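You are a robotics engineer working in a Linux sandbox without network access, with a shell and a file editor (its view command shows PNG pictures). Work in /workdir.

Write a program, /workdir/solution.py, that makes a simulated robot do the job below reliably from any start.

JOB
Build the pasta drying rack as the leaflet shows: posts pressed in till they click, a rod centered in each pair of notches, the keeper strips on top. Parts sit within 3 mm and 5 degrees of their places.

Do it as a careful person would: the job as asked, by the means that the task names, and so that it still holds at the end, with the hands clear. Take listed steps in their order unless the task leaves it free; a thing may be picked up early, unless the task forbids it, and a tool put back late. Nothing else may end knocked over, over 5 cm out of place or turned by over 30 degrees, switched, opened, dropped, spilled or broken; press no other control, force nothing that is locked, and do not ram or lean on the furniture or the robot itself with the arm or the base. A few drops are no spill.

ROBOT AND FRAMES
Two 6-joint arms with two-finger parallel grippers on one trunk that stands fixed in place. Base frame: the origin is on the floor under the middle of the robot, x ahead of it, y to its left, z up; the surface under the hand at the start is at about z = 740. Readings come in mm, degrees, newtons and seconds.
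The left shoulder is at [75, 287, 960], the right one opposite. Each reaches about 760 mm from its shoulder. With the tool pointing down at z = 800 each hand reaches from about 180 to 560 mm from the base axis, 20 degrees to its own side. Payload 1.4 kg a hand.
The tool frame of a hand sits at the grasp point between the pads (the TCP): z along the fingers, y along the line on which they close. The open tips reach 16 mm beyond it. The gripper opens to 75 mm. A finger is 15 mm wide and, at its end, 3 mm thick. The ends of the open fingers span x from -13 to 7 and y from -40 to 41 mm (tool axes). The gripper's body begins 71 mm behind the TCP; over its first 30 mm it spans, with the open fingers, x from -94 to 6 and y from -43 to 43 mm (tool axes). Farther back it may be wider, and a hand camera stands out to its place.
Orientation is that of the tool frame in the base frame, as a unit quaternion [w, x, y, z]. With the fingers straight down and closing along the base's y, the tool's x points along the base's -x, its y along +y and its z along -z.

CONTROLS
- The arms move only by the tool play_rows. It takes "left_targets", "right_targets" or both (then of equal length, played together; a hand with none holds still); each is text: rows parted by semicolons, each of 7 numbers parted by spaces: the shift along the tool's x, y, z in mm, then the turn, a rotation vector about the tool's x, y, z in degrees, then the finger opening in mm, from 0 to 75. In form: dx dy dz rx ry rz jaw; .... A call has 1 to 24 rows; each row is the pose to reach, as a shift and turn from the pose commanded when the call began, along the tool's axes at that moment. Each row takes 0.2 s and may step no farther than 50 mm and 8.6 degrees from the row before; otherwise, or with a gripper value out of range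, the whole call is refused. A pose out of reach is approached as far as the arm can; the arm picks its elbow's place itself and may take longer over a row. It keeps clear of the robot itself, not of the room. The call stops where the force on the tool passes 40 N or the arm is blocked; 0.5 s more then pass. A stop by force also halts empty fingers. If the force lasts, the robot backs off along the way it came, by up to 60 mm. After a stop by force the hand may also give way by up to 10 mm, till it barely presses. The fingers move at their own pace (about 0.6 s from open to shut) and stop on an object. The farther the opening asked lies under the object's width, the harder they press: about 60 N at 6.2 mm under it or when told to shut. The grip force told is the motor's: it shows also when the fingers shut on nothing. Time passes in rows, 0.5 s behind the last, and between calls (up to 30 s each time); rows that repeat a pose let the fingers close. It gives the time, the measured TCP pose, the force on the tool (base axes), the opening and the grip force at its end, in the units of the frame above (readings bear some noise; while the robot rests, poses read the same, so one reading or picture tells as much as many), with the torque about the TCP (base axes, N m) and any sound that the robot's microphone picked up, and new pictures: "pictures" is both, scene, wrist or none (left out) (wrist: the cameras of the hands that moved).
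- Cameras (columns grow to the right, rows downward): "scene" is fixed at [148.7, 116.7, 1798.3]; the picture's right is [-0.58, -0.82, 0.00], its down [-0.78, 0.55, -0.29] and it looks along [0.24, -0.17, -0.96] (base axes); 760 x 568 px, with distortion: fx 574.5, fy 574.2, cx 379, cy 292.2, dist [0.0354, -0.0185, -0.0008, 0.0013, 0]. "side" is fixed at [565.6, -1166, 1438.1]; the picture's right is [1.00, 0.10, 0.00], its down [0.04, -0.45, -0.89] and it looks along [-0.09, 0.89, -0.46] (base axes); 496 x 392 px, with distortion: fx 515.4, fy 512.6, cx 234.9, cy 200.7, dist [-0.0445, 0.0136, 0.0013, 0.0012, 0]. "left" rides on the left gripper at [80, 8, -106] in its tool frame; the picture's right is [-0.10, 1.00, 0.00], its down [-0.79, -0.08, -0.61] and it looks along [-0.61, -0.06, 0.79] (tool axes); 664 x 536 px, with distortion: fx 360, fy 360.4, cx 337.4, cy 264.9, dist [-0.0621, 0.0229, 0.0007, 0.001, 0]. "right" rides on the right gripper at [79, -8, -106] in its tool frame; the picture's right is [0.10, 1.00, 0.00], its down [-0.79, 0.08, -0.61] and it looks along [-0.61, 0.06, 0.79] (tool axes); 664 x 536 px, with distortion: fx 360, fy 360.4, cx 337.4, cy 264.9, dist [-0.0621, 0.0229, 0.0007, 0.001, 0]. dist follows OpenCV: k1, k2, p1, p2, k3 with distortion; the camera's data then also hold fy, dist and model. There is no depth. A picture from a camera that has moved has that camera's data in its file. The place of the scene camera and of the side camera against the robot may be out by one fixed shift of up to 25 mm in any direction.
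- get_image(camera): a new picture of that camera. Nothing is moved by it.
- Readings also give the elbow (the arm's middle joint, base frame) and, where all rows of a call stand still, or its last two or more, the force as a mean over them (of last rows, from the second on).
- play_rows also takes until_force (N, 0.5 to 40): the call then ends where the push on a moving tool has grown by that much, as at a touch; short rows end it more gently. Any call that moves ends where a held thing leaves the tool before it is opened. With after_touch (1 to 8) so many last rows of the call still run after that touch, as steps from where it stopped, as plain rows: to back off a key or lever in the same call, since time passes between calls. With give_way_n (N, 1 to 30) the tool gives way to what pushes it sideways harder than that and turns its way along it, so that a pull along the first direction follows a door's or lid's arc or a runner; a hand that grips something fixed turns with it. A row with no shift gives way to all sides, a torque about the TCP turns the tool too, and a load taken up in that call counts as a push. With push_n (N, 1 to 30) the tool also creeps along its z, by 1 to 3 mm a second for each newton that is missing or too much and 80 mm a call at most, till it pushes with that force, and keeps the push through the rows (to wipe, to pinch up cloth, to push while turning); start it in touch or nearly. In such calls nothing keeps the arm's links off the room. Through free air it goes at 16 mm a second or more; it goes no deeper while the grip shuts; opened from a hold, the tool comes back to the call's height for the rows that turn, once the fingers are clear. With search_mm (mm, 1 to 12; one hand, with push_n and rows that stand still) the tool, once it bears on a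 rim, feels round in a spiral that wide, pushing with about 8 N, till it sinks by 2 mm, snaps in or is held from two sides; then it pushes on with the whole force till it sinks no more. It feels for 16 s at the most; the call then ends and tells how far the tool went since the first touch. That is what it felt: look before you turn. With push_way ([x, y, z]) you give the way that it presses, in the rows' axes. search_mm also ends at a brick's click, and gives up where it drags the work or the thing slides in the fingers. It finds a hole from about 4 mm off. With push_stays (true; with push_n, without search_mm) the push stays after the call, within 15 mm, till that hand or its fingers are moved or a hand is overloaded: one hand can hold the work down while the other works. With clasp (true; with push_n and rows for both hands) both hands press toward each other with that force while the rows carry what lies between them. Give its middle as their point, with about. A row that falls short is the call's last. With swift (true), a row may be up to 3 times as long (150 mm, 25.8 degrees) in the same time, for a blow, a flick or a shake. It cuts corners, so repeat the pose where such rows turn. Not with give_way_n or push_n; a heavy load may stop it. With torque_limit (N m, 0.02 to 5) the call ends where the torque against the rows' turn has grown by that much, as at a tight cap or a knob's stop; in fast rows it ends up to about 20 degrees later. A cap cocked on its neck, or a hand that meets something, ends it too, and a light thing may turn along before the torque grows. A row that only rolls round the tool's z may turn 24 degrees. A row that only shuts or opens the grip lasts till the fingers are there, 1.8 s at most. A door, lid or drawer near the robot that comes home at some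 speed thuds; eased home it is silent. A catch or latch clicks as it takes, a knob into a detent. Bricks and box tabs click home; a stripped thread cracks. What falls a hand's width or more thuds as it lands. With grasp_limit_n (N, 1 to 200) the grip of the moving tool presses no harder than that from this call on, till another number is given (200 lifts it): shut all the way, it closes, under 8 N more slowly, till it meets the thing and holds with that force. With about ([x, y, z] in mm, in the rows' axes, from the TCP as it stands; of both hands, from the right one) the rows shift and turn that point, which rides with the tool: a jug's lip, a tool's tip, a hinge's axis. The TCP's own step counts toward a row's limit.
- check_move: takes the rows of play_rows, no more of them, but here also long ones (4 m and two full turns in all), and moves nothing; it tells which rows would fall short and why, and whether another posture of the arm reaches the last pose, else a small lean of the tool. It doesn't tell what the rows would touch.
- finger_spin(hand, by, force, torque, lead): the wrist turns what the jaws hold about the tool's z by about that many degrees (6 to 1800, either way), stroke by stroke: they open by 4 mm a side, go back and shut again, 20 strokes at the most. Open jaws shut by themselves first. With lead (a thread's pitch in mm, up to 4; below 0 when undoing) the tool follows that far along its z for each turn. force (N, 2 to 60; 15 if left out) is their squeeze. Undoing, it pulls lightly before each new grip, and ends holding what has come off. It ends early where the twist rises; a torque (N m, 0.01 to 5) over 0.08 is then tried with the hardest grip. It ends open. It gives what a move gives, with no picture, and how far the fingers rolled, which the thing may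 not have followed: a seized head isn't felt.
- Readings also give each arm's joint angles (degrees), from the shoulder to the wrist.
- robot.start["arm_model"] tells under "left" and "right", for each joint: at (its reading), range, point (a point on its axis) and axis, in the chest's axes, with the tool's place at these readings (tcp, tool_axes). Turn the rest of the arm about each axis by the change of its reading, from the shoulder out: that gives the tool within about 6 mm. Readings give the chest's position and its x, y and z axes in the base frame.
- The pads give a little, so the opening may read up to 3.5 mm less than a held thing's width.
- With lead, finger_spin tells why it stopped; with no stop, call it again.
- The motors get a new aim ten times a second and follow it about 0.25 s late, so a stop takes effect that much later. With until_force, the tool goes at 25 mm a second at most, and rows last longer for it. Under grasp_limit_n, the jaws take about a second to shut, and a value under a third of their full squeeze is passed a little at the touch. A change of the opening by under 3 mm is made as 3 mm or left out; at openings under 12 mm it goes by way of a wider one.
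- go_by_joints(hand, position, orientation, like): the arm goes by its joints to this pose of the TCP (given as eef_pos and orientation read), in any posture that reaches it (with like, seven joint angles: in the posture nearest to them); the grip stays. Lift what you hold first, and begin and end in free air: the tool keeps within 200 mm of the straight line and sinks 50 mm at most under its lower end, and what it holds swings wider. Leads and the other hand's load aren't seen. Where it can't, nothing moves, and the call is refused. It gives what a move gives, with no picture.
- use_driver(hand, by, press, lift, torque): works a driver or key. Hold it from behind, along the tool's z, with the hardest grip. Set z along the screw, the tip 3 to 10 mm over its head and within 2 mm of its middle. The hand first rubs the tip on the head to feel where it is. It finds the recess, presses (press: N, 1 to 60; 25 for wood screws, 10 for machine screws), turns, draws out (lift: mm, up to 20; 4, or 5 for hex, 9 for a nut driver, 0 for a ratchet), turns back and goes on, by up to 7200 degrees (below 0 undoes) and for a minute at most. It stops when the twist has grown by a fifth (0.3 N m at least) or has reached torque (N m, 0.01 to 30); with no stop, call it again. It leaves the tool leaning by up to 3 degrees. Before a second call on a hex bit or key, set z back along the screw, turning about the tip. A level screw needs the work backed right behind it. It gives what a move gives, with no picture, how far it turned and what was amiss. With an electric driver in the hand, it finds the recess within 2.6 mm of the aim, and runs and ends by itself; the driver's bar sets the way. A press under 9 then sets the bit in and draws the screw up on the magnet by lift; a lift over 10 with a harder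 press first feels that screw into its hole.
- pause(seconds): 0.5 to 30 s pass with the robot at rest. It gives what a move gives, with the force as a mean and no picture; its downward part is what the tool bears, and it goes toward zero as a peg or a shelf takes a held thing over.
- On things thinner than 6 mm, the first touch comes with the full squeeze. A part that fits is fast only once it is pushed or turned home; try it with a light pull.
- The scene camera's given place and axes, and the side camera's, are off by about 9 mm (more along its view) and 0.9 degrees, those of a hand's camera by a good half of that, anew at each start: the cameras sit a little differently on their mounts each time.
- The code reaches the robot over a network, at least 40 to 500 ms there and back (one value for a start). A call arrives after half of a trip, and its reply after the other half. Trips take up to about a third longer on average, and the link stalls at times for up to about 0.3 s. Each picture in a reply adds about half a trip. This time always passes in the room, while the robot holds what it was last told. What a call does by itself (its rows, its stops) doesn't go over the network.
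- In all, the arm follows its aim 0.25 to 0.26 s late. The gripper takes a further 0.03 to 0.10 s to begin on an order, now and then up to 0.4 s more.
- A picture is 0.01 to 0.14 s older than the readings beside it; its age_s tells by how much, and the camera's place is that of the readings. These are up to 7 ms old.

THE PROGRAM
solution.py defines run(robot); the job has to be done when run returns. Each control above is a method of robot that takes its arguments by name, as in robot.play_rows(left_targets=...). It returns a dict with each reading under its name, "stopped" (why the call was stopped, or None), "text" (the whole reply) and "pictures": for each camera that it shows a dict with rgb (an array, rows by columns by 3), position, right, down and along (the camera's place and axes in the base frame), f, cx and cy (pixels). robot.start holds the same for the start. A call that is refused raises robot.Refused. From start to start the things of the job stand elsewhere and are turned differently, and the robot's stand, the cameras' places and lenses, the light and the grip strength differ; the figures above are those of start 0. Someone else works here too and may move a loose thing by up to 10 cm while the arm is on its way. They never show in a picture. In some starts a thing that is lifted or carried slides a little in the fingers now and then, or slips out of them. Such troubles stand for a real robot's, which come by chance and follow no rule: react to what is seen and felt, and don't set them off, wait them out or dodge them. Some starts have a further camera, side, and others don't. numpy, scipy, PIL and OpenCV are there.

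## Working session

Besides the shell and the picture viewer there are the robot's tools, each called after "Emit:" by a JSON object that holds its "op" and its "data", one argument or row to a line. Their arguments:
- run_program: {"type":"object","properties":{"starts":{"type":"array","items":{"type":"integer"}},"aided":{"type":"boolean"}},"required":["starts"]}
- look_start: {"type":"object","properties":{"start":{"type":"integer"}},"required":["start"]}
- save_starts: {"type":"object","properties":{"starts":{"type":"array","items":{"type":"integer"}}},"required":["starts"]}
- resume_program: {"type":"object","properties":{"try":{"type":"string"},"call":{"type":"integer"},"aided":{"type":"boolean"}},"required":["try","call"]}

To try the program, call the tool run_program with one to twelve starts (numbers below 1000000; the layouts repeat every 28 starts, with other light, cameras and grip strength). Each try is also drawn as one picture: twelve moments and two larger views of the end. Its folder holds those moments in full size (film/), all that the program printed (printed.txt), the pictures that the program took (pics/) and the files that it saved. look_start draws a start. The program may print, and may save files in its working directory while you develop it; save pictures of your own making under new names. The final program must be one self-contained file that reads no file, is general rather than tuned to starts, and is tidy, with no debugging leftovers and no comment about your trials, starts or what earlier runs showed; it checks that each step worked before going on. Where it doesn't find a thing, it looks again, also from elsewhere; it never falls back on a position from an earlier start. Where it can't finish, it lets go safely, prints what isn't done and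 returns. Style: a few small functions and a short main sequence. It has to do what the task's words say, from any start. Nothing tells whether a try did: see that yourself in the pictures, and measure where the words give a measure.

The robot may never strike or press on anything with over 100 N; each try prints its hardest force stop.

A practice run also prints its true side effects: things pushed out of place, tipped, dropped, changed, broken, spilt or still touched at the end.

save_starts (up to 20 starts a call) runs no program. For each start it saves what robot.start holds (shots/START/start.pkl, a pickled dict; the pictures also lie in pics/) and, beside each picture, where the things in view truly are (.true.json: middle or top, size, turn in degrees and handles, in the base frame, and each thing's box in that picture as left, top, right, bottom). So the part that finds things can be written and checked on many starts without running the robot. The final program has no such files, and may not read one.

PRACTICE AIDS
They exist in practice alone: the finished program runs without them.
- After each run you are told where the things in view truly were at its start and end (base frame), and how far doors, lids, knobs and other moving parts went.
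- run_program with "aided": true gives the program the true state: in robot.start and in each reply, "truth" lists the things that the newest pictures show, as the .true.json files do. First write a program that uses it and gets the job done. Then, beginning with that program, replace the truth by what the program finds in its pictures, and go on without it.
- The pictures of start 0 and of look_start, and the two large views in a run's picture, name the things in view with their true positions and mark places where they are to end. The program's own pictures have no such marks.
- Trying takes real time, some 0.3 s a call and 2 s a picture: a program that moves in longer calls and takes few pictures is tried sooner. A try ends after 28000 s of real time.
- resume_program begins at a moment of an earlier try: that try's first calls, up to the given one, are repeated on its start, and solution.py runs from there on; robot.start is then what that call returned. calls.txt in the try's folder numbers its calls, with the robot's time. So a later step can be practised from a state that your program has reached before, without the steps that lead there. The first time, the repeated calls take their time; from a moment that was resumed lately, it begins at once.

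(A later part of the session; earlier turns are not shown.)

```bash
cd /workdir; cat src/g_grasps.py src/h_skills.py
```

```text
# ---------------------------------------------------------------- choosing grasps

JAWS = {'post': (22, 40), 'rail': (22, 36), 'tooth': (19, 28), 'rod': (12, 23), 'strip': (22, 36)}
STATIONS = {'post': (175, 155, 125, 95), 'rail': range(-80, 81, 32), 'rod': range(-36, 37, 12), 'strip': range(-75, 76, 25)}
BACK_OFF = {'post': 75, 'rail': 45, 'rod': 45, 'strip': 45}  # the hand comes and goes this far along its fingers
LIFT = 45
NO_BALLS = np.zeros((0, 4))
ROUND = 'post', 'rod'


def jaws_for(kind, hold):
    """The width of what this hold closes on, and how wide the jaws open for it."""
    return JAWS['tooth' if kind == 'rail' and abs(hold[0, 1]) > .7 else kind]


def spins(kind):
    """Turns about a part's long axis that the jaws can make up for."""
    return np.array([turned(angle, 0, 0) for angle in (range(0, 360, 10) if kind in ROUND else range(-21, 22, 7))])


def alike(kind, poses):
    """All the poses in which a part fills these places."""
    turns = spins(kind) if kind in ROUND else np.eye(4)[None]
    turns = turns if kind == 'post' else np.r_[turns, turned(0, 0, 180) @ turns]
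    return (np.reshape(poses, (-1, 1, 4, 4)) @ turns).reshape(-1, 4, 4)


def holds(part, stations):
    """Poses of the tool in a part's axes, and what speaks against each."""
    T, body = part.pose(), part.shape.balls()
    standing, tools, costs = T[2, 0] > .7, [], []
    for station, tilt, flip in itertools.product(stations, range(-85, 51, 5), (0, 180)):
        if standing:
            depth, cost = 0, abs(stations[0] - station) / 40 + ((90 + tilt) / 35) ** 2
        else:
            sin, cos = np.abs(np.sin(np.radians(tilt))), np.cos(np.radians(tilt))
            in_cradle = part.kind == 'rod' and T[2, 3] > TABLE + 12 and abs(T[2, 3] - TABLE - DECK - 6) > 4
            depth = 7 if in_cradle else 16 + (8 * sin + 2.8 - part.shape.solids[:, 5].max()) / cos
            cost = ((station - np.mean(stations)) / 45) ** 2 + (tilt / 35) ** 2
        tool = pose(station * X, (0, 180 - tilt, 0)) @ pose(-depth * Z, flip * Z)
        room = cdist(apply(tool, HAND_BALLS[:, :3]), body[:, :3]) - HAND_BALLS[:, 3:] - body[:, 3]
        if room.min() > 3 and depth < 20:
            tools.append(tool)
            costs.append(cost)
    for station, tilt, flip in itertools.product(range(-80, 81, 32), range(-60, 61, 10), (-90, 90)) if part.kind == 'rail' else ():
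        tools.append(pose((station, 0, 1.5 + abs(tilt) / 9), (180 + tilt, 0, 0)) @ pose(-16 * Z, flip * Z))     # by a tooth
        costs.append(12 + (station / 45) ** 2 + (tilt / 20) ** 2)
    return np.array(tools), np.array(costs) + RANDOM.uniform(1, 2, len(costs)) * part.setbacks


def raised(poses, rise):
    """Poses lifted by so much, and out from under the robot's plate if they are near it."""
    poses = poses.copy()
    poses[..., :3, 3] += rise * Z + np.clip(220 - poses[..., :1, 3], 0, .6 * rise) * X
    return poses


def stages(arm, tools, back, rise):
    """Postures at these poses of the tool, backed off from them by half and in full, and raised."""
    return arm.posture(np.array([tools, tools @ shifted(0, 0, -back / 2), tools @ shifted(0, 0, -back), raised(tools, rise)]))


def strain(postures):
    """Grows toward the joints' limits, and is infinite at them."""
    room = np.nan_to_num(np.minimum(postures - JOINT_LOW, JOINT_HIGH - postures), nan=0)
    return np.where(room.min(-1) > 6, 10 * np.exp(-np.maximum(room, 0) / 9).sum(-1), np.inf)


def leaning(kind, poses):
    """What speaks against a grasp that comes at a lying part from the side."""
    return (8 if kind in ROUND else 100) * np.maximum(0, 1 - poses[:, 2, 2] - np.abs(poses[:, 2, 0]))


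Plan = namedtuple('Plan', 'cost arm part hold spin goal postures')


def plan_move(world, arm, part, goals, hover, tools, tool_costs, turns):
    """The best way for this arm to bring the part to one of the goals, or None."""
    back = BACK_OFF[part.kind]
    postures = [stages(arm, part.pose() @ turns @ tools[:, None], back, LIFT), stages(arm, goals @ tools[:, None], back, hover)]
    costs = [strain(postures[0]).max(0) + leaning(part.kind, part.pose() @ turns if part.kind in ROUND else turns),
             strain(postures[1]).max(0) + leaning(part.kind, goals)]
    if arm.held is part:
        postures[0][:], costs[0][:] = arm.joints, 0
    checked, solids = set(), world.solids([part])
    for _ in range(1500):
        total = tool_costs + costs[0].min(1) + costs[1].min(1)
        h = total.argmin()
        if np.isinf(total[h]):
            break
        choice = [(end, h, costs[end][h].argmin()) for end in (0, 1)]
        for end, _, k in [c for c in choice[arm.held is part:] if c not in checked]:
            checked.add((end, h, k))
            room = world.clearance(arm, postures[end][:, h, k], solids, jaws_for(part.kind, tools[h])[1], False, NO_BALLS)
            if (room < [1.5, 3, 6, 6]).any():
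                costs[end][h, k] = np.inf
                break
        else:
            return Plan(total[h], arm, part, tools[h], turns[choice[0][2]], goals[choice[1][2]],
                        np.concatenate([postures[end][:, h, k] for end, _, k in choice]))


def plan_grip(world, arm, post, stations, goal, pressing=False):
    """The best way for this arm to take hold of a post that stands in the base, and go with it to the goal."""
    tools, costs = holds(post, stations)
    tools, costs = (spins('post')[:, None] @ tools).reshape(-1, 4, 4), np.tile(costs, len(spins('post')))
    if pressing:
        costs = costs + np.nan_to_num(400 / utmost(arm.posture(post.pose() @ tools)))
    return plan_move(world, arm, post, goal[None], 0, tools, costs, np.eye(4)[None])


def utmost(postures):
    """The hardest push downward before a joint trails its command so far that the arm counts as blocked."""
    return 8.6 / np.abs(Arm.yielding(postures, 1)).max(-1)


def best_plan(world, parts, goals, hover):
    """The best way to bring one of the parts to one of the goals, or None."""
    plans = []
    for part, arm in itertools.product(parts, world.arms.values()):
        if arm.held is part:
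            plans.append(plan_move(world, arm, part, goals, hover, inv(part.local)[None], np.zeros(1), np.eye(4)[None]))
        elif world.other(arm).held is not part:
            plans.append(plan_move(world, arm, part, goals, hover, *holds(part, STATIONS[part.kind]), spins(part.kind)))
    return min(filter(None, plans), key=lambda plan: plan.cost, default=None)


# ---------------------------------------------------------------- picking and placing

# For each kind of part, in its own axes: how far above its seat it begins to go in, the points that do, the points to
# watch meanwhile, and how it may lie in its seat.
Fit = namedtuple('Fit', 'entry ends sights looseness')
FITS = {'post': Fit(TENON, [(-TENON, 0, 0)], [(2, 0, 0), (30, 0, 0), (90, 0, 0)], (1.5, .2, .2, 0, 1, 1)),
        'rail': Fit(PIN, [(-SPAN, 0, 0), (SPAN, 0, 0)], [(-SPAN, 0, 40), (SPAN, 0, 40), (0, 0, 40)], (.5, .5, .5, .5, .1, .1)),
        'rod': Fit(12, [(-GAUGE, 0, 0), (GAUGE, 0, 0)], [(-110, 0, 8), (110, 0, 8)], (2, .4, .4, 0, .2, .2)),
        'strip': Fit(PIN - 22, [(-SPAN, 0, 0), (SPAN, 0, 0)], [(-SPAN, 0, 22), (SPAN, 0, 22), (0, 0, 22)], (.5, .5, .5, .5, .1, .1))}
HOVER = 25                                  # a part is brought to this far above its entry


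def tool_for(arm, goal):
    """The pose of the tool that brings what it holds to the goal."""
    return goal @ inv(arm.held.local)


def misfit(part, T):
    """How far the part's ends are from where they would be in this pose: to the side, and in height."""
    ends = FITS[part.kind].ends
    miss = min((apply(part.pose(), ends) - apply(T, ends[::way]) for way in (1, -1)), key=norm)
    return norm(miss[:, :2], axis=1).max(), miss[:, 2].max()


def sits(world, part, seat):
    T = world.base.pose() @ seat
    aside, height = misfit(part, T)
    upright = part.kind == 'rod' or part.pose()[2, :3] @ T[2, :3] > .997
    print('  sits', part.kind, round(aside, 2), round(height, 2), upright)  # DEV
    return part.known and upright and aside < (2.2 if part.kind == 'rod' else 4.5) and abs(height) < (5 if part.kind == 'post' and not part.clicked else 2.2)


def grasp(world, plan):
    arm, part = plan.arm, plan.part

    def tool(back):
        return part.pose() @ plan.spin @ plan.hold @ shifted(0, 0, -back)

    width, arm.opening = jaws_for(part.kind, plan.hold)
    part.setbacks += 1
    world.travel(arm, arm.posture(tool(BACK_OFF[part.kind])))
    if not confirm(world, part, (arm.name, 'scene'), [5, 5, 5, 2, 2, 2]):
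        part.lose()
        raise Trouble(f'a {part.kind} is not where it was')
    for back in (28, 18, 0):
        world.aim(arm, tool(back))
    if norm(offset(tool(0), arm.pose())[:3]) > 2:
        world.aim(arm, tool(0))
    print('  grasp miss', offset(tool(0), arm.pose()))  # DEV
    if norm(offset(tool(0), arm.pose())[1:3]) < 5:
        world.jaws(arm, 0)
    print('  shut', offset(tool(0), arm.pose()), arm.width)  # DEV
    if not -4.5 < arm.width - width < 2:
        let_go(world, arm, part)
        part.blur([3, 3, 3, 2, 2, 2])
        raise Trouble(f'missed a {part.kind}')
    part.setbacks -= 1


def pick(world, plan):
    arm, part = plan.arm, plan.part
    grasp(world, plan)
    meant = arm.pose() @ inv(plan.hold)
    miss, across = offset(meant, part.pose() @ plan.spin), np.abs(plan.hold[:3, 1])
    part.put(meant @ pose(miss[:3] * (1 - across), miss[3:] * across), np.r_[1 - .7 * across, 0, 0, 0], arm)
    part.blur(np.r_[0, 0, 0, .3 + .2 * across], inv(part.local)[:3, 3])
    arm.held, part.seat, part.fallen = part, None, False
    world.glide(arm, raised(arm.pose(), LIFT), 70)
    inspect(world, arm, .2, (arm.name, 'scene'))


def let_go(world, arm, part):
    arm.held, arm.bias = None, np.zeros(6)
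    world.jaws(arm, jaws_for(part.kind, inv(part.pose()) @ arm.pose())[1])
    world.glide(arm, arm.pose() @ shifted(0, 0, -BACK_OFF[part.kind]), 70)


def inspect(world, arm, share, cameras=None):
    """See how the part lies in the hand, allowing for that share of a slide."""
    part = arm.held
    grip = inv(part.local)[:3, 3]
    if part.kind == 'post' and arm.width < 15 and grip[0] < BARREL:     # it has slid till the fingers hold its pin
        part.local, share = part.local @ shifted(grip[0] - BARREL - PIN / 2, 0, 0), 2
        grip = inv(part.local)[:3, 3]
    across = np.abs(part.local[1, :3]) > .7
    slide = np.r_[np.where(across, .3, (6, 4, 4)), np.where(across, 3, .3)]
    part.blur(np.maximum(share * slide, [slide[0] / 3, 0, 0, 0, 0, 0]), grip)
    shown = confirm(world, part, cameras or (world.other(arm).name, arm.name, 'scene'), slide, grip)
    print('  in hand', inv(part.local)[:3, 3], inv(part.local)[:3, 2], arm.width)  # DEV
    if not world.base.known:
        raise Trouble('the base has moved')
    return shown


def insert(world, arm, goal):
    """Lower the part into its seat; the goal is given in the base's axes."""
    part, entry = arm.held, FITS[arm.held.kind].entry

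    def place(height=0):
        return shifted(*aside, height) @ world.base.pose() @ goal

    def lower(height, speed):
        world.glide(arm, shifted(0, 0, height - (part.pose() - place())[2, 3]) @ arm.pose(), speed)
        print('  down', height, np.round(misfit(part, place()), 2), arm.force)  # DEV
        return misfit(part, place())[1] < max(height, 0) + 5.5

    aside = np.zeros(2)
    world.travel(arm, arm.posture(tool_for(arm, place(entry + HOVER))))
    for attempt in range(10):
        if attempt % 3 == 2:
            watch(world, world.other(arm), apply(place(), FITS[part.kind].sights), anew=40)
        world.base.blur(NUDGE * (3 if attempt else .5))
        inspect(world, arm, .5 if attempt else .15)
        aside = RANDOM.normal(0, .2 * attempt, 2) * (part.kind != 'rod')
        for height in (15, *(9, 4) * 4):
            world.aim(arm, tool_for(arm, place(entry + height)), apply(part.local, FITS[part.kind].ends))
            off = misfit(part, place())[0]
            if height == 4 and off < 1.3 or height == 9 and off > 6:
                break
        print('  over', np.round(misfit(part, place()), 2), offset(place(), part.pose())[3:])  # DEV
        if off < 3 and lower(entry - 9, 25) and lower(-1.5, 35) and inspect(world, arm, .1):
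            if max(misfit(part, world.base.pose() @ goal)) < {'post': 5, 'rod': 1.6}.get(part.kind, 4):
                return
        lower(entry + 18, 60)
    raise Trouble(f'a {part.kind} does not go in')


def install(world, plan, seat):
    """Carry the part to its seat, with the other hand looking on, and see that it sits."""
    arm, part, eye = plan.arm, plan.part, world.other(plan.arm)
    goal = inv(world.base.pose()) @ plan.goal
    watch(world, eye, apply(world.base.pose() @ seat, FITS[part.kind].sights), plan.postures)
    if not arm.held:
        pick(world, plan)
    insert(world, arm, goal)
    along = offset(world.base.pose() @ goal, part.pose())[0] * (part.kind in ROUND)
    part.put(world.base.pose() @ goal @ shifted(along, 0, 0), FITS[part.kind].looseness, world.base)
    let_go(world, arm, part)
    if not confirm(world, part, (eye.name, arm.name, 'scene'), [5, 5, 5, 0, 3, 3]):
        part.lose()
    if not sits(world, part, seat):
        raise Trouble(f'a {part.kind} does not sit right')
    part.seat = seat


def press(world, post):
    """Take the post from above and press it in, harder and harder, till it clicks."""
    if post.clicked:
        return
    plans = [plan_grip(world, arm, post, (178, 170), post.pose(), True) for arm in world.arms.values()]
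    if not any(plans):
        raise Trouble('no way to press a post')
    plan = min(filter(None, plans), key=lambda plan: plan.cost)
    arm, eye = plan.arm, world.other(plan.arm)
    watch(world, eye, apply(post.pose(), FITS['post'].sights), plan.postures)
    grasp(world, plan)
    clicks, posture = world.clicks, arm.joints
    print('press', arm.name, round(plan.cost, 1), utmost(posture), plan.hold[:3, 2])  # DEV
    try:
        for force in np.linspace(0, min(38, 1.2 * utmost(posture)), 7)[1:]:
            world.follow({arm: [posture] * 3}, [force - 3, force, force])
            print('  press', force, arm.force, world.clicks, (arm.pose() - arm.shoulder.local @ link_poses(posture)[6])[:3, 3])  # DEV
            if world.clicks > clicks:
                break
        world.follow({arm: [posture] * 3}, [force / 2, 0, 0])
    finally:
        post.clicked = world.clicks > sum(other.clicked for other in world.of_kind('post'))
        post.put(post.pose() @ shifted(offset(post.local, post.seat)[0] * post.clicked, 0, 0), (.5, .2, .2, 0, .5, .5), world.base)
        world.base.blur(NUDGE)
        let_go(world, arm, post)
    confirm(world, post, (eye.name, arm.name, 'scene'), [3, 1, 1, 0, 1, 1])
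    print('  pressed', offset(world.base.pose() @ post.seat, post.pose()))  # DEV
    if not post.clicked:
        raise Trouble('a post does not click')


def lay_down(world, plan):
    arm, part = plan.arm, plan.part
    if world.clearance(arm, plan.postures, [], cargo=False).min() < 25:
        world.travel(world.other(arm), world.other(arm).rest)
    if not arm.held:
        pick(world, plan)
    world.travel(arm, arm.posture(tool_for(arm, shifted(0, 0, 30) @ plan.goal)))
    inspect(world, arm, .2, (arm.name, 'scene'))
    world.aim(arm, tool_for(arm, shifted(0, 0, 12) @ plan.goal))
    world.glide(arm, tool_for(arm, shifted(0, 0, -2) @ plan.goal), 30)
    miss = offset(plan.goal, part.pose())
    part.put(plan.goal @ pose(miss[:3] * [1, 1, 0], miss[3:] * Z), [1.5, 1.5, .5, .3, .2, .5])
    let_go(world, arm, part)
    if not confirm(world, part, (arm.name, 'scene'), [5, 5, 2, 1, 1, 3]):
        part.lose()
```

```bash
cd /workdir; cat src/h_looking.py src/z_main.py
```

```text
# ---------------------------------------------------------------- looking

NUDGE = np.array([1, 1, 0, 0, 0, .3])       # how a thing that stands on the table may shift


def viewpoints(arm, target, distances):
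    """Random postures in which the hand's camera has the target in the middle above the fingers."""
    n = 4000
    heading, down, roll = RANDOM.uniform((-180, 15, -180), (180, 90, 180), (n, 3)).T
    tools = np.tile(np.eye(4), (n, 1, 1))
    sight = Rotation.from_euler('ZYZ', np.c_[heading, 90 + down, roll], degrees=True)
    tools[:, :3, :3] = (sight * Rotation.from_euler('y', 16, degrees=True)).as_matrix()
    eyes = target - sight.apply(Z) * RANDOM.uniform(*distances, (n, 1))
    tools[:, :3, 3] = eyes - tools[:, :3, :3] @ arm.camera.local[:3, 3]
    postures = arm.posture(tools)
    return postures[leeway(postures) > 10]


def watch(world, arm, points, others=(), distances=(180, 450), anew=0):
    """Bring the arm to where its camera sees the points, well clear of these postures of the other arm.

    With anew, the posture differs by at least that much from the present one.
    """
    other, solids, parts = world.other(arm), world.solids(), [part for part in world.parts if part.known]
    busy = other.all_balls(others) if len(others) else other.all_balls()
    postures = np.r_[[arm.joints], viewpoints(arm, points.mean(0), distances)]
    cameras = arm.shoulder.local @ link_poses(postures)[6] @ arm.camera.local
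    local = apply(inv(cameras), points)
    right, down = np.moveaxis(local[..., :2] / np.maximum(local[..., 2:], 1), -1, 0)
    framed = (np.abs(right) < .82) & (down > -.68) & (down < np.maximum(-.17, np.abs(right) - .55))
    way = norm((postures - arm.joints) * STRIDE, axis=1)
    costs = norm(local, axis=2).mean(1) / 100 + way / 150 + .7 * (way > 0) + strain(postures) / 3 + 20 * (way < anew)
    best, least = None, np.inf
    for k in np.argsort(costs + 12 * (1 - framed.mean(1)))[:1500]:
        if costs[k] + 12 * (1 - framed[k].mean()) < least and world.clearance(arm, postures[k], solids, 75, partner=busy)[0] > 30:
            seen = framed[k] & in_sight(points, cameras[k, :3, 3], busy, parts)
            if costs[k] + 12 * (1 - seen.mean()) < least:
                best, least = k, costs[k] + 12 * (1 - seen.mean())
    print('  watch', arm.name, best, round(least, 1))  # DEV
    if best != 0:
        goal = arm.rest if best is None else postures[best]
        if world.clearance(arm, goal)[0] < 10:
            world.travel(other, other.rest)
        arm.opening = 75
        world.travel(arm, goal)


def refit(views, part, trials, about, plenty):
    """Fit the pictures after each trial till that share of the edges shows, and keep the one in which most do.

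    A trial is a change of the part's pose, and doubt to add to it and to the base. Tells whether the part shows, and the rack.
    """
    world = views[0].world
    parts, before, outcomes = world.known(), world.estimate.saved(), []
    groups = np.array([[other is part, other is not part and world.base in (other, other.parent)] for other in parts])

    def fit():
        return sum(tally * [1, enough] for tally, enough in (view.fit(parts) for view in views)).T @ groups

    for k, (change, doubt, nudge) in enumerate(trials):
        world.estimate.restore(before)
        part.local = part.local @ change
        part.blur(doubt, about)
        world.base.blur(nudge * NUDGE)
        due, seen = fit()
        if part is not world.base and realign(part, views):
            print('  realigned', max(realign.last, key=realign.last.get), round(max(realign.last.values()) - realign.last[0]))  # DEV
            due, seen = fit()
        print('  refit', k, part.kind, due.round(), seen.round())  # DEV
        outcomes.append((seen.sum() - 8 * k, seen >= .6 * due - 10, world.estimate.saved()))
        if (seen >= plenty * due - 10).all():
            break
    _, shown, best = max(outcomes, key=lambda outcome: outcome[0])
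    world.estimate.restore(best)
    return shown


def confirm(world, part, cameras, doubt, about=np.zeros(3)):
    """Whether pictures show the part and the rack where they are thought to be, if need be after allowing for more doubt."""
    views = [world.view(name) for name in cameras]
    trials = [(np.eye(4), np.multiply(doubt, times), nudge) for times, nudge in ((0, 0), (1, 0), (1, 5), (3, 12))]
    shown, stands = refit(views, part, trials, about, .78)
    if not stands:
        world.base.lose()
    elif shown and 'scene' in cameras:
        world.overviews[1:] = world.overviews[1:][-15:] + [views[cameras.index('scene')].picture['rgb']]
    return shown


def free_arm(world, place):
    arm = world.arms['left' if place[1] > 0 else 'right']
    return world.other(arm) if arm.held else arm


def examine(overview, part):
    """Look closely whether a part lies where the picture from above has it, and which way round."""
    world, points = overview.world, apply(part.pose(), part.shape.balls()[:, :3])
    arm = free_arm(world, points.mean(0))
    watch(world, arm, points[::len(points) // 6], distances=(200, 400), anew=20)
    view = world.view(arm.name)
    trials = [(turn, [12, 12, 12, 6, 5, 3], 0) for turn in ATTITUDES[part.kind]] * 2
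    shown = refit([overview, view], part, [(np.eye(4), 0, 0)] if part.parent else trials, part.shape.balls()[:, :3].mean(0), 2)[0]
    due, seen = view.fit([part], 2)[0][0]
    print('  examined', part.kind, shown, round(due), round(seen), part.pose()[:3, 3], part.pose()[:3, 0], part.pose()[:3, 2])  # DEV
    return shown and seen >= .6 * due - 5


def rest(world):
    for arm in sorted(world.arms.values(), key=lambda arm: -arm.pose()[2, 3]):
        if np.abs(arm.joints - arm.rest).max() > 5:
            world.travel(arm, arm.rest)


def scan(world, view, vet=None):
    """Correct the estimate by a picture, and look in it for all that is missing; tells whether the picture fitted."""
    fitted = bool(world.known()) and view.fit(world.known(), .7)[1]
    for kind in ('base', 'holder', 'post', 'rail', 'strip', 'rod'):
        all(part.known or find(view, part, vet) for part in world.of_kind(kind))
    return fitted


def search(world, near):
    """Look for all that is missing, from above and then from close by, beginning near this place."""
    rest(world)
    scan(world, world.view('scene'), examine)
    spots = itertools.product(*[np.linspace(low + 70, high - 150, n) for low, high, n in zip(*world.table, (3, 6))])
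    for spot in sorted(spots, key=lambda spot: norm(spot - near[:2]))[:12]:
        if world.known() == world.parts:
            break
        arm = free_arm(world, spot)
        watch(world, arm, np.r_[spot, TABLE + 30] + 130 * np.array([Y, -Y, X / 3, -X / 3]), distances=(300, 450), anew=20)
        scan(world, world.view(arm.name))


def review(world):
    """Look from above whether the loose things still lie where they did, and find those that do not."""
    rest(world)
    parts = world.known()
    for part, (due, seen) in zip(parts, world.view('scene').fit(parts)[0]):
        if seen < .55 * due - 10 and part.seat is None and part.parent not in world.arms.values():
            print('  gone', part.kind, round(due), round(seen))  # DEV
            part.lose()
    missing = [part for part in world.parts if not part.known]
    if missing:
        search(world, missing[0].pose()[:3, 3])


def calibrate(world, arm, middle):
    """Learn an arm's errors from five views that agree. Two views that do not fit cast doubt on those before them."""
    fitted = []
    for x, y in ((-60, 60), (-60, 130), (-150, 0), (0, 280), (-60, 200)) * 3:
        watch(world, arm, middle[None] + (x, y * arm.side, 35), distances=(230, 380), anew=70)
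        fitted.append(scan(world, world.view(arm.name)))
        print('  calibrate', fitted, arm.errors[:6])  # DEV
        if sum(fitted) == 5:
            break
        if fitted.count(False) == 2:
            world.estimate.forget(np.r_[arm.index, arm.shoulder.index, arm.camera.index])
            fitted = []
    world.travel(arm, arm.rest)


def survey(world):
    """Move the arms aside, find everything, and learn the arms' errors from views of it."""
    world.fixtures['unseen'] = np.eye(4), (170, -1500, 0), (1500, 1500, TABLE + 265)
    for arm in world.arms.values():
        world.follow({arm: [arm.joints - [0, 22, 0, 0, 0, 0]]})
    rest(world)
    overview = world.view('scene')
    world.overviews.append(overview.picture['rgb'])
    scan(world, overview)
    find_fixtures(overview)
    if all(part.known for part in [world.base, *world.of_kind('post')]):
        del world.fixtures['unseen']
    middle = world.base.pose()[:3, 3] if world.base.known else np.r_[world.table.mean(0), TABLE]
    for arm in world.arms.values():
        calibrate(world, arm, middle)
    find_fixtures(overview)
    if world.known() != world.parts:
        search(world, middle - 300 * X)
    world.fixtures.pop('unseen', None)
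    rods, T = cradle(world)
    for x in (-75, 75) if rods else ():
        world.fixtures['batten', x] = T, (x - 12, -165, -CRADLE), (x + 12, 165, -4)


def build(world):
    """The leaflet's steps in their order, as far as they work."""
    for seat in SEATS['post'][:2]:
        if not persist(world, fill, 'post', seat):
            return
    for post in world.of_kind('post'):
        if post.seat is not None:
            persist(world, press, post, tries=1)
    persist(world, bring_base_near)
    all(complete(world, kind) for kind in SEATS)


def run(robot):
    world = World(robot)
    try:
        survey(world)
        build(world)
    except (Trouble, robot.Refused) as trouble:
        print(trouble)
    persist(world, put_down, tries=3)
    persist(world, withdraw)
    undone = [f'{len(empty_seats(world, kind))} {kind}s to place' for kind in SEATS if empty_seats(world, kind)]
    undone += ['posts to press in'] * (not all(post.clicked for post in world.of_kind('post')))
    print('Not done: ' + ', '.join(undone) if undone else 'The rack is built.')
```

```bash
cd /workdir; cat src/i_building.py
```

```text
# ---------------------------------------------------------------- making room and building

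def loose(world, *kinds):
    return [part for part in world.parts if part.kind in kinds and part.known and part.seat is None]


def empty_seats(world, kind):
    return [seat for seat in SEATS[kind] if not any(part.seat is seat for part in world.parts)]


def resting_places(world, part, reserved=()):
    """Poses where a part may lie for a while: on the free table, or for a rail across the rods."""
    balls, solids = part.shape.balls(), world.solids([part, 'table']) + BODY + list(reserved)
    n = 3000
    places = np.tile(np.eye(4), (n, 1, 1))
    places[:, :3, :3] = Rotation.from_euler('z', RANDOM.uniform(0, 360, (n, 1)), degrees=True).as_matrix()
    places[:, :2, 3] = RANDOM.uniform(world.table[0], (600, world.table[1, 1]), (n, 2))
    places[:, 2, 3] = TABLE + part.shape.solids[:, 5].max()
    middles = apply(places, balls[:, :3])
    on_table = ((middles[..., :2] > world.table[0] + 25) & (middles[..., :2] < world.table[1] - 25)).all((1, 2))
    places = list(places[on_table][gaps(middles[on_table], solids).min(1) > 38][:40])
    rods, T = cradle(world)
    if part.kind == 'rail' and len(rods) == 9:
        across = [T @ pose((x, 0, 17), 90 * Z) for x in (-70, -35, 0, 35, 70)]
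        others = world.solids([part, 'table', *rods, ('batten', -75), ('batten', 75)])
        places = [T for T in across if gaps(apply(T, balls[:, :3]), others).min() > 35] + places
    return places


def onward_cost(world, part, place, goals):
    """What it would take to bring the part from this place to one of the goals."""
    double = copy.copy(part)
    double.local, double.parent, part.known = place, None, False
    plan = best_plan(world, [double], goals, FITS[part.kind].entry + HOVER)
    part.known = True
    return plan.cost if plan else np.inf


def set_aside(world, part, onward, reserved=(), limit=np.inf):
    """Move a part to a place from which it can be taken on to one of the onward poses, at a cost within the limit."""
    sockets = empty_seats(world, 'post') if part.kind == 'post' else []
    flat = [] if sockets and part.parent in (world.holder, world.base) else resting_places(world, part, reserved)
    options = []
    for k, place in enumerate([world.base.pose() @ seat for seat in sockets] + flat):
        cost = onward_cost(world, part, place, onward) if len(onward) else 0
        plan = cost < limit and best_plan(world, [part], alike(part.kind, place), TENON + HOVER if sockets else 30)
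        if plan:
            options.append((plan.cost + cost, k, plan))
        if len(options) == 8:
            break
    if options:
        total, k, plan = min(options)
        print('aside', part.kind, plan.arm.name, round(plan.cost, 1), plan.goal[:3, 3], round(total - plan.cost, 1), plan.hold[:3, 3], plan.hold[:3, 2])  # DEV
        install(world, plan, sockets[k]) if k < len(sockets) else lay_down(world, plan)
        part.seat = None
    return bool(options)


def fill(world, kind, seat):
    """Put a part into this seat; where no one grasp does that well, by way of a stop in between."""
    T = world.base.pose() @ seat
    goals, parts = alike(kind, T), loose(world, kind)
    first = [part for part in parts if any(arm.held is part for arm in world.arms.values())]
    first = first or [part for part in parts if part.fallen or part.parent is world.base or norm(part.pose()[:3, 3] - T[:3, 3]) < 60]
    parts = first[:1] or sorted(parts, key=lambda part: part.pose()[0, 3])[:4]
    plan = best_plan(world, parts, goals, FITS[kind].entry + HOVER)
    cost = plan.cost if plan else np.inf
    if cost > 14 and any(set_aside(world, part, goals, limit=cost - 8) for part in parts):
        plan = best_plan(world, loose(world, kind), goals, FITS[kind].entry + HOVER)
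    if plan is None:
        raise Trouble(f'no way to bring a {kind} to its place')
    print('fill', kind, seat[:2, 3], plan.arm.name, round(plan.cost, 1), plan.hold[:3, 3], plan.hold[:3, 2], 't', world.robot.clock)  # DEV
    install(world, plan, seat)


def berth(world):
    """The place for the base that the hands reach well and that it can slide to, and the bars in the way."""
    now, bars_ = world.base.pose(), loose(world, 'rail', 'strip')
    corners = np.array([(180, 85, 15), (-180, 85, 15), (-180, -85, 15), (180, -85, 15)])
    outline = np.concatenate([np.linspace(a, b, 20) for a, b in zip(corners, np.roll(corners, 1, 0))])
    goals = np.array([now] + [shifted(x - now[0, 3], y, 0) @ now @ turned(0, 0, turn) for x, y, turn in
                              itertools.product(range(350, int(now[0, 3]), 15), range(-60, 61, 10), range(-15, 16, 5))])
    swept = np.array([apply(between(now, goal, 8), outline) for goal in goals])
    fixed = world.solids([world.base, *world.of_kind('post'), *bars_, 'table', 'leaflet']) + BODY
    room = {bar: gaps(swept, [solid for solid in world.solids() if np.allclose(solid[0], bar.pose())]).min(2) for bar in bars_}
    costs = (np.maximum(0, apply(goals, [(0, -GAUGE, 0)])[:, 0, 0] - 425) / 5 + np.abs(goals[:, 0, 0]) * 8
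             + np.abs(goals[:, 1, 3] - now[1, 3]) / 40 + 2 * (np.arange(len(goals)) > 0)
             + np.maximum(0, world.table[0, 0] + 10 - swept[:, -1, :, 0].min(1)) + 40 * np.exp(-gaps(swept, fixed).min((1, 2)) / 4))
    for bar, gap in room.items():
        if bar.kind == 'strip':
            costs += 8 * (gap.min(1) < 8) + 4 * np.exp(-gap[:, -1] / 25)
    k = costs.argmin()
    print('berth', now[:2, 3], goals[k, :2, 3], turn_of(now)[2], turn_of(goals[k])[2], costs[k], costs[0], world.table.ravel())  # DEV
    return (goals[k], [bar for bar in bars_ if room[bar][k].min() < (8 if bar.kind == 'strip' else 50)]) if k else (None, [])


def pull(world, goal):
    """Slide the base to the goal, with a hand low on each of its two posts."""
    posts = sorted((post for post in world.of_kind('post') if post.seat is not None), key=lambda post: -post.pose()[1, 3])
    plans = [plan_grip(world, arm, post, (50, 70, 90, 110), goal @ post.local) for arm, post in zip(world.arms.values(), posts)]
    if not all(plans):
        raise Trouble('no way to take hold of the base')
    print('pull', [(round(p.cost, 1), p.hold[:3, 3].round(), p.hold[:3, 2].round(2)) for p in plans])  # DEV
    rest(world)
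    gripping, before = [], world.base.pose()
    try:
        for plan in plans:
            grasp(world, plan)
            gripping.append(plan)
        grips = {arm: inv(before) @ arm.pose() for arm in world.arms.values()}
        steps = int(norm(offset(before, goal)[:3]) / 20) + 2
        for way in np.r_[between(before, goal, 3 * steps), [goal] * 3].reshape(-1, 3, 4, 4):
            world.follow({arm: arm.posture(way @ grip) for arm, grip in grips.items()}, 2)
            for arm, grip in grips.items():
                arm.bias += .6 * (arm.posture(way[-1] @ grip) - arm.joints)
            world.base.put(way[-1], 8 * NUDGE + [0, 0, .2, .1, .1, 0])
            print('  pulling', [(arm.pose() - way[-1] @ grip)[:3, 3] for arm, grip in grips.items()])  # DEV
    finally:
        for plan in gripping:
            plan.arm.bias = np.zeros(6)
        world.follow({arm: [arm.joints] * 2 for arm in world.arms.values()})
        for plan in gripping:
            let_go(world, plan.arm, plan.part)
    for part, cameras in ((world.base, ('scene', 'left', 'right')), *zip(posts, (['left'], ['right']))):
        if not confirm(world, part, cameras, 10 * NUDGE if part is world.base else [3, 0, 0, 0, 1, 1]):
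            part.lose()
    print('pulled', offset(goal, world.base.pose()))  # DEV


def bring_base_near(world):
    """The top of the rack is within reach only if the base stands near."""
    review(world)
    goal, in_the_way = berth(world)
    if goal is not None:
        reserved = [(T, (-180, -85, 0), (180, 85, 30), False) for T in between(world.base.pose(), goal, 3)]
        for bar in sorted(in_the_way, key=lambda bar: bar.kind):
            if not set_aside(world, bar, alike(bar.kind, goal @ SEATS[bar.kind]), reserved):
                raise Trouble(f'no place to set a {bar.kind} aside')
        pull(world, goal)


def recover(world):
    """After a step that failed: find out what the hands hold and where everything is."""
    for arm in world.arms.values():
        if arm.held and arm.width < EMPTY:
            arm.held.lose()
            arm.held.fallen, arm.held = True, None
    if world.known() != world.parts:
        review(world)
    for part in world.parts:
        if part.seat is not None and not sits(world, part, part.seat):
            part.seat = None


def persist(world, step, *arguments, tries=6):
    """Try a step till it works; tells whether it did."""
    for attempt in range(tries):
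        try:
            if attempt or world.known() != world.parts:
                recover(world)
            step(world, *arguments)
            return True
        except (Trouble, world.robot.Refused) as trouble:
            print(f'{step.__name__}: {trouble}')
    return False


def audit(world, kind):
    """Look from both hands whether the parts of this kind still sit in their places, and closely where that is in doubt."""
    seated = [part for part in world.of_kind(kind) if part.seat is not None]
    for part in seated:
        part.blur(np.divide(FITS[kind].looseness, 2))
    for arm in world.arms.values():
        watch(world, arm, apply(world.base.pose(), [(x * arm.side, y, RAIL_LEVEL) for x in (0, SPAN) for y in (-110, 110)]))
        parts = world.known()
        for part, (due, seen) in zip(parts, world.view(arm.name).fit(parts)[0]):
            if part in seated and seen < .5 * due - 10:
                print('  audit', part.kind, round(due), round(seen))  # DEV
                part.lose()
    for part in [part for part in seated if part.known and not sits(world, part, part.seat)]:
        part.blur(FITS[kind].looseness)
        for arm in world.arms.values():
            watch(world, arm, apply(part.pose(), FITS[kind].sights), anew=30)
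            confirm(world, part, [arm.name], FITS[kind].looseness)
    recover(world)


def complete(world, kind):
    """Fill all seats of a kind and see that they are; tells whether that worked."""
    for _ in range(4):
        filled = [persist(world, fill, kind, seat) for seat in empty_seats(world, kind)]
        if not all(filled) or not all(persist(world, press, post) for post in world.of_kind('post')):
            return False
        persist(world, audit, kind)
        if not empty_seats(world, kind):
            return True
    return False


def put_down(world):
    for arm in world.arms.values():
        if arm.held:
            set_aside(world, arm.held, [])


def withdraw(world):
    """Move the hands clear; what they still hold is first lowered onto whatever lies under it."""
    for arm, part in [(arm, arm.held) for arm in world.arms.values() if arm.held]:
        balls, drops = part.shape.balls(), np.arange(0, 800, 2)
        room = gaps(apply(part.pose(), balls[:, :3]) - drops[:, None, None] * Z, world.solids([part])) - balls[:, 3]
        try:
            world.glide(arm, shifted(0, 0, -drops[(room.min(1) < 0).argmax()]) @ arm.pose(), 40)
        finally:
            part.put(part.pose(), 5)
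            let_go(world, arm, part)
    rest(world)
```

```bash
cd /workdir; cat src/e_finding.py; grep -h "examined" runs/019*/dev.txt | head -40
```

```text
# ---------------------------------------------------------------- finding things

CELL, CELLS = 3, 520        # the chart: a picture redrawn as if seen from above
CHART = np.stack(np.meshgrid(*[(np.arange(CELLS) - CELLS // 2) * CELL + middle for middle in (500, 50)]), -1)
SIZE = {'base': (360, 170), 'holder': (270, 70), 'post': (BARREL, 22), 'rail': (360, 22), 'rod': (220, 12), 'strip': (360, 22)}
# The height of a lying part's origin as it comes, and from there to its outline.
RESTS = {'base': (0, 20), 'holder': (0, 20), 'post': (11, 0), 'rail': (11, 4), 'strip': (6, 3), 'rod': (CRADLE, 0)}

# The ways in which a part may lie that look alike from afar.
ATTITUDES = {'post': [np.eye(4), pose(BARREL * X, 180 * Z)], 'rail': [turned(roll, 0, 0) for roll in (0, 90, -90, 180)],
             'rod': [np.eye(4)], 'strip': [np.eye(4), turned(90, 0, 0)]}


def colours(view, points, image=None):
    pixels = project(view.picture, view.camera.pose(), points.reshape(-1, 3)).reshape(-1, points.shape[-2], 2)
    image = view.image if image is None else image[..., None]
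    return cv2.remap(image * view.open[..., None], pixels.astype(np.float32), None, cv2.INTER_LINEAR)


def wood_chart(view, height, fresh):
    """Whether each cell at this height shows wood that is not accounted for (1), the table (-1), or neither.

    With fresh, what counts is whether it has newly come there.
    """
    points, eye = np.dstack([CHART, np.full((CELLS, CELLS), height)]), view.camera.pose()[:3, 3]
    warm = warmth(colours(view, points))
    wood = ramp(warm, .03, .13) - ramp(-warm, .1, .25)
    if fresh:
        wood = np.minimum(2 * colours(view, points, view.changes()) - 1, 2 * wood + 1)
    behind = eye + (points[wood > 0] - eye) * (eye[2] - TABLE) / (eye[2] - height)
    wood[wood > 0] *= view.shows(behind, [] if fresh else view.world.known())
    return wood.astype(np.float32)


def bars(view, length, width, height, fresh=False):
    """The poses at this height where the picture looks most like a wooden bar of this size, each with how much so."""
    wood, peaks = wood_chart(view, height, fresh), []

    def mean(image, size, *middles):
        blurred = cv2.blur(image, tuple(int(s / CELL / 2) * 2 + 1 for s in size))
        return sum(np.roll(blurred, (-round(v / CELL), -round(u / CELL)), (0, 1)) for u, v in middles)

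    for angle in range(0, 180, 2):
        turn = cv2.getRotationMatrix2D((CELLS // 2, CELLS // 2), angle, 1)
        image = cv2.warpAffine(wood, turn, (CELLS, CELLS))
        merit = (mean(image, (length - 6, width - 6), (0, 0))
                 - .3 * mean(image, (length - 20, 9), (0, width / 2 + 10), (0, -width / 2 - 10))
                 + .1 * mean(image, (15, width - 6), (length / 2 - 9, 0), (-length / 2 + 9, 0))
                 - .2 * mean(image, (15, width - 6), (length / 2 + 9, 0), (-length / 2 - 9, 0)))
        for row, column in np.argwhere((merit > (.9 if fresh else 1.2)) & (merit == cv2.dilate(merit, np.ones((9, 41))))):
            peaks.append((merit[row, column], *CHART[0, 0] + cv2.invertAffineTransform(turn) @ [column, row, 1] * CELL, angle))
    found = []
    for merit, x, y, angle in sorted(peaks, reverse=True):
        if all((np.abs(apply(inv(T), (x, y, height))[:2]) > (length / 2, width)).any() for T, _ in found):
            found.append((pose((x, y, height), angle * Z), merit))
            print('   peak', round(merit, 2), found[-1][0][:3, 3], angle)  # DEV
    return found[:4]


def could_be(view, kind, T):
    """Posts are told from longer bars by their ends, rods from their cradle by being pale, rails from strips by their notches."""
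    along = np.arange(-4.5 * PITCH, 4.5 * PITCH, 2)
    colour = colours(view, np.array([apply(T, np.c_[along, 0 * along + y, 0 * along]) for y in range(-12, 13, 4)]))
    warm, light = warmth(colour) > .05, np.log(colour.mean(2) + 5)
    if kind == 'post':
        ends = np.array([apply(T, np.c_[way * np.arange(145, 175, 3), np.zeros((10, 2))]) for way in (1, -1)])
        return all(((warmth(colours(view, end[None])[0]) > 0) & view.shows(end - 12 * Z, view.world.known())).mean() < .6 for end in ends)
    if kind == 'rod':
        pale = np.average(light[3] - light[::6].min(0), weights=warm[3] * (np.abs(along) < 100) + 1e-6)
        print('   pale', pale)  # DEV
        return pale > .6 or warm[::6].mean() > .6
    wave = (light - cv2.blur(light, (PITCH // 2, 1))) * warm
    notched = np.abs(wave @ np.exp(2j * np.pi * along / PITCH)).mean() > .04 * warm.sum(1).max()
    return kind != ('strip' if notched else 'rail')


def settled(view, kind, T):
    """Where a bar that is seen at T comes to lie: the lowest pose along the line of sight, on top of all that is known."""
    (length, width), eye = SIZE[kind], view.camera.pose()[:3, 3]
    belly = np.c_[np.linspace(-length / 2, length / 2, 60), np.zeros(60), np.full(60, -11 if kind in ('post', 'rail') else -6)]
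    moves = np.outer(np.arange(70, -35, -1), (eye - T[:3, 3]) / (eye - T[:3, 3])[2])
    poses = np.array([[shifted(*move) @ T @ turned(0, pitch, 0) for move in moves] for pitch in sorted(range(-16, 17), key=abs)])
    depths = np.logical_and.accumulate(gaps(apply(poses, belly), view.world.solids()).min(2) > 0, 1).sum(1)
    return poses[depths.argmax(), depths.max()] if 0 < depths.max() < len(moves) else None


def lying(view, part):
    """Poses of the middle of a part that lies somewhere, with their doubt. One that has gone astray may lie on anything."""
    world, kind, (middle, above) = view.world, part.kind, RESTS[part.kind]
    if not part.astray():
        found = bars(view, *SIZE[kind], TABLE + middle + above)
        yield from ((shifted(0, 0, -above) @ T, [40, 40, .3, .1, .1, 5]) for T, _ in found if could_be(view, kind, T))
        return
    eye, twins = view.camera.pose()[:3, 3], [twin for twin in world.of_kind(kind) if twin.known]
    for fresh in (True, False)[view.camera.parent is not None:]:
        found = [bar for height in (20, RAIL_LEVEL + 28)[:1 + fresh] for bar in bars(view, *SIZE[kind], TABLE + height, fresh)]
        for T, _ in sorted(found, key=lambda bar: -bar[1]):
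            behind = 1.5 * apply(T, np.outer(np.arange(-90, 91, 5), X)) - .5 * eye
            if in_sight(behind, eye, NO_BALLS, twins).mean() > .4 and (fresh or could_be(view, kind, T)):
                yield from ((T, [40, 40, 3, 2, 1.5, 5]) for T in [settled(view, kind, T)] if T is not None)


def guesses(view, part):
    """Groups of poses that the part may have, with their doubt and parent, the likeliest first."""
    world, last = view.world, part.pose()
    unmoved = [([last], [3, 3, 3, 0, 1, 1] if part.kind in ROUND else [3, 3, .5, .3, .2, 1], part.parent)] * int(last[2, 3] > 0)
    if unmoved and (part.parent or part.kind == 'base'):
        yield unmoved.pop()
    if part.kind == 'post':
        sockets = [(world.holder, shifted(x, 0, HOLDER) @ UP) for x in (-105, -35, 35, 105)]
        for parent, socket in sockets + [(world.base, seat) for seat in SEATS['post']]:
            T = parent.pose() @ socket
            if parent.known and not any(p.known and norm(offset(T, p.pose())[:3]) < 20 for p in world.of_kind('post')):
                yield [T], [.3 if parent is world.holder else 2, .5, .5, 0, .7, .7], parent
    for T, doubt in lying(view, part):
        T = T @ turned(0, 0, 180 * (T[:3, 0] @ last[:3, 0] < 0))
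        T = T @ shifted(-BARREL / 2 * (part.kind == 'post'), 0, 0)
        yield [T @ turn for turn in ATTITUDES[part.kind]] if part.astray() else [T], doubt, None
    yield from unmoved


def realign(part, views):
    """Slide a bar along its length to where most of it shows, which its long edges leave open; tells whether it moved."""
    home, merits = part.local, {}
    for shift in (*range(-36, 37, 4), *range(44, 101, 8), *range(-100, -43, 8)):
        part.local = home @ shifted(shift, 0, 0)
        merits[shift] = sum(view.agreement(part) for view in views) - (shift != 0) * (6 + abs(shift) / 12)
    shift = max(merits, key=merits.get)
    part.local = home @ shifted(shift, 0, 0)
    part.blur([4 * (shift != 0), 0, 0, 0, 0, 0])
    realign.last = merits  # DEV
    return shift != 0


def find(view, part, vet=None):
    """Look for a part in this picture; one that has gone astray must also pass the vetting."""
    last, enough = (part.pose(), 0, part.parent), .5 if part.kind == 'holder' else .65     # posts hide some of the holder
    vet = vet if part.astray() else None

    def fit(T, least):
        part.put(T, doubt, parent)
        reach = 5 * view.picture['f'] / norm(T[:3, 3] - view.camera.pose()[:3, 3])
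        due, seen = view.fit([part], least, int(reach) + 3)[0][0]
        print('   fit', part.kind, round(due), round(seen / max(due, 1), 2))  # DEV
        return seen / max(due, 25)

    for poses, doubt, parent in guesses(view, part):
        least = enough - .15 * bool(vet and not parent)
        part.known = fit(max(poses, key=lambda T: fit(T, 2)) if poses[1:] else poses[0], least) >= least
        if part.known and (not vet or vet(view, part)):
            return True
        part.known = False
        part.put(*last)
    return False


def find_fixtures(view):
    """Note the table's edges, what lies beyond them, and the leaflet."""
    world, points = view.world, np.dstack([CHART, np.full((CELLS, CELLS), TABLE)])
    colour = colours(view, points)

    def largest(mask, grain):
        _, labels, stats, _ = cv2.connectedComponentsWithStats(cv2.morphologyEx(mask.astype(np.uint8), cv2.MORPH_OPEN, np.ones((grain, grain))))
        return (labels > 0) & (labels == 1 + np.argmax(np.r_[stats[1:, cv2.CC_STAT_AREA], 0]))

    table = largest(warmth(colour) < -.2, 3)
    if table.sum() < 5000:
        raise Trouble('the table is not in sight')
    table = (warmth(colour) < -.2) & (colour.mean(2) < 1.4 * np.median(colour[table].mean(1)))
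    table = cv2.morphologyEx(table.astype(np.uint8), cv2.MORPH_OPEN, np.ones((5, 5))) > 0
    (front, right), (back, left) = world.table = np.percentile(CHART[table], (.1, 99.9), axis=0)
    world.fixtures.update(back=(np.eye(4), (back, -1500, 0), (1500, 1500, 2000)),
                          left=(np.eye(4), (front, left, 0), (1500, 1500, 2000)),
                          right=(np.eye(4), (front, -1500, 0), (1500, right, TABLE + 150)))
    paper = (np.abs(warmth(colour)) < .15) & (colour.mean(2) > 1.2 * np.median(colour[table].mean(1)))
    paper &= ((CHART > world.table[0] + (200, 50)) & (CHART < world.table[1] - (15, 50))).all(2)
    paper[paper] = view.shows(points[paper])
    paper = largest(cv2.morphologyEx(paper.astype(np.uint8), cv2.MORPH_CLOSE, np.ones((3, 3))), 2)
    if paper.sum() > 1500:
        hull = cv2.approxPolyDP(cv2.convexHull(CHART[paper].astype(np.float32)), 8, True)[:, 0]
        a, b = max(zip(hull, np.roll(hull, -1, 0)), key=lambda side: side[0][1] - side[1][1])
        foot = pose((*(a + b) / 2, TABLE), np.degrees(np.arctan2(b[0] - a[0], a[1] - b[1])) * Z)
        world.fixtures['leaflet'] = foot @ turned(0, 25, 0), (0, -norm(a - b) / 2 - 10, 0), (150, norm(a - b) / 2 + 10, 330)


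def cradle(world):
    """The rods that lie in their cradle, and its pose; x runs along the rods."""
    rods = [rod for rod in world.of_kind('rod') if rod.known and not rod.parent and abs(rod.pose()[2, 3] - TABLE - CRADLE) < 4]
    if not rods:
        return rods, None
    along = rods[0].pose()[:3, 0]
    return rods, pose(np.mean([rod.pose()[:3, 3] for rod in rods], 0), np.degrees(np.arctan2(along[1], along[0])) * Z)
[49 120]   examined post True 0 0 [ 572.91 -468.69  762.08] [0.   0.02 1.  ] [ 0.97 -0.24  0.  ]
[51 130]   examined post True 118 116 [ 365.79 -535.24  749.83] [-0.97  0.23 -0.  ] [-0.  0.  1.]
[53 144]   examined post False 113 26 [ 608.46 -436.08  761.43] [-0.98  0.19 -0.01] [-0.01  0.    1.  ]
[89 247]   examined post True 120 118 [ 365.03 -532.97  751.94] [-0.97  0.23 -0.01] [-0.01  0.    1.  ]
[91 260]   examined post True 113 110 [ 585.53 -396.34  774.11] [ 0.17  0.98 -0.08] [0.01 0.08 1.  ]
[93 273]   examined post True 117 100 [ 434.42 -348.29  763.49] [0.19 0.98 0.09] [-0.03 -0.09  1.  ]
[95 290]   examined post True 107 104 [ 517.65 -384.03  773.93] [ 0.2   0.98 -0.  ] [-0.  0.  1.]
[301 711]   examined post False 105 46 [ 332.82 -266.    739.61] [ 0.98 -0.2   0.06] [-0.06  0.01  1.  ]
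[303 724]   examined post True 128 117 [ 582.62 -282.26  771.89] [ 0.11  0.99 -0.11] [0.02 0.11 0.99]
[347 831]   examined rail True 269 254 [452.1  235.22 774.57] [-0.99 -0.16 -0.01] [-0.01  0.    1.  ]
[449 1051]   examined strip False 99 42 [ 483.11 -256.31  791.64] [ 0.98 -0.18  0.02] [-0.18 -0.98 -0.02]
[451 1063]   examined strip False 50 4 [ 429.01 -288.96  758.14] [ 0.98 -0.18 -0.  ] [-0.18 -0.98 -0.03]
[453 1072]   examined strip False 10 0 [ 472.87 -258.36  748.71] [ 0.99 -0.14  0.01] [-0.02 -0.03  1.  ]
[487 1162]   examined strip False 19 6 [ 481.51 -232.29  751.27] [ 0.99 -0.09 -0.07] [-0.1  -0.98 -0.19]
[489 1174]   examined strip False 52 2 [ 429.07 -290.36  754.49] [ 0.98 -0.18  0.01] [-0.18 -0.98 -0.01]
[491 1185]   examined strip True 0 0 [ 471.18 -258.5   747.58] [ 0.99 -0.14  0.01] [-0.01 -0.02  1.  ]
[548 1299]   examined rail True 280 266 [453.63 237.88 774.56] [-0.99 -0.15 -0.  ] [-0. -0.  1.]
[627 1458]   examined post True 165 163 [ 580.16 -228.73  763.18] [ 0.11  0.99 -0.06] [0.   0.06 1.  ]
[629 1475]   examined strip False 185 102 [ 587.47 -152.38  759.35] [-0.11 -0.99  0.06] [-0.14 -0.05 -0.99]
[631 1491]   examined strip True 109 57 [ 472.83 -243.06  760.14] [ 0.99 -0.13  0.06] [-0.13 -0.99 -0.11]
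[633 1504]   examined strip True 44 41 [ 474.22 -248.09  745.56] [ 0.99 -0.13 -0.  ] [0. 0. 1.]
[85 182]   examined post True 201 178 [ 364.44 -205.33  750.71] [-0.99 -0.13  0.  ] [0. 0. 1.]
[454 807]   examined rail True 216 216 [259.42 156.9  751.25] [0.02 1.   0.  ] [ 1.   -0.02  0.03]
[50 145]   examined post True 113 109 [ 688.82 -244.59  751.2 ] [-0.65  0.76  0.  ] [ 0. -0.  1.]
[179 448]   examined post True 198 187 [ 391.04 -325.42  770.18] [0.31 0.95 0.05] [-0.01 -0.05  1.  ]
[341 812]   examined rail False 218 24 [180.9   23.25 751.39] [-0.06  1.    0.  ] [ 0.02 -0.    1.  ]
[344 839]   examined rail True 306 303 [180.38  23.04 750.47] [-0.06  1.   -0.  ] [0. 0. 1.]
[366 927]   examined rail True 243 228 [202.37  42.79 751.05] [-0.08  1.    0.  ] [-1.   -0.08 -0.  ]
[256 600]   examined post True 0 0 [ 167.84 -494.73  759.49] [ 0.3  -0.95 -0.03] [ 0.01 -0.03  1.  ]
```

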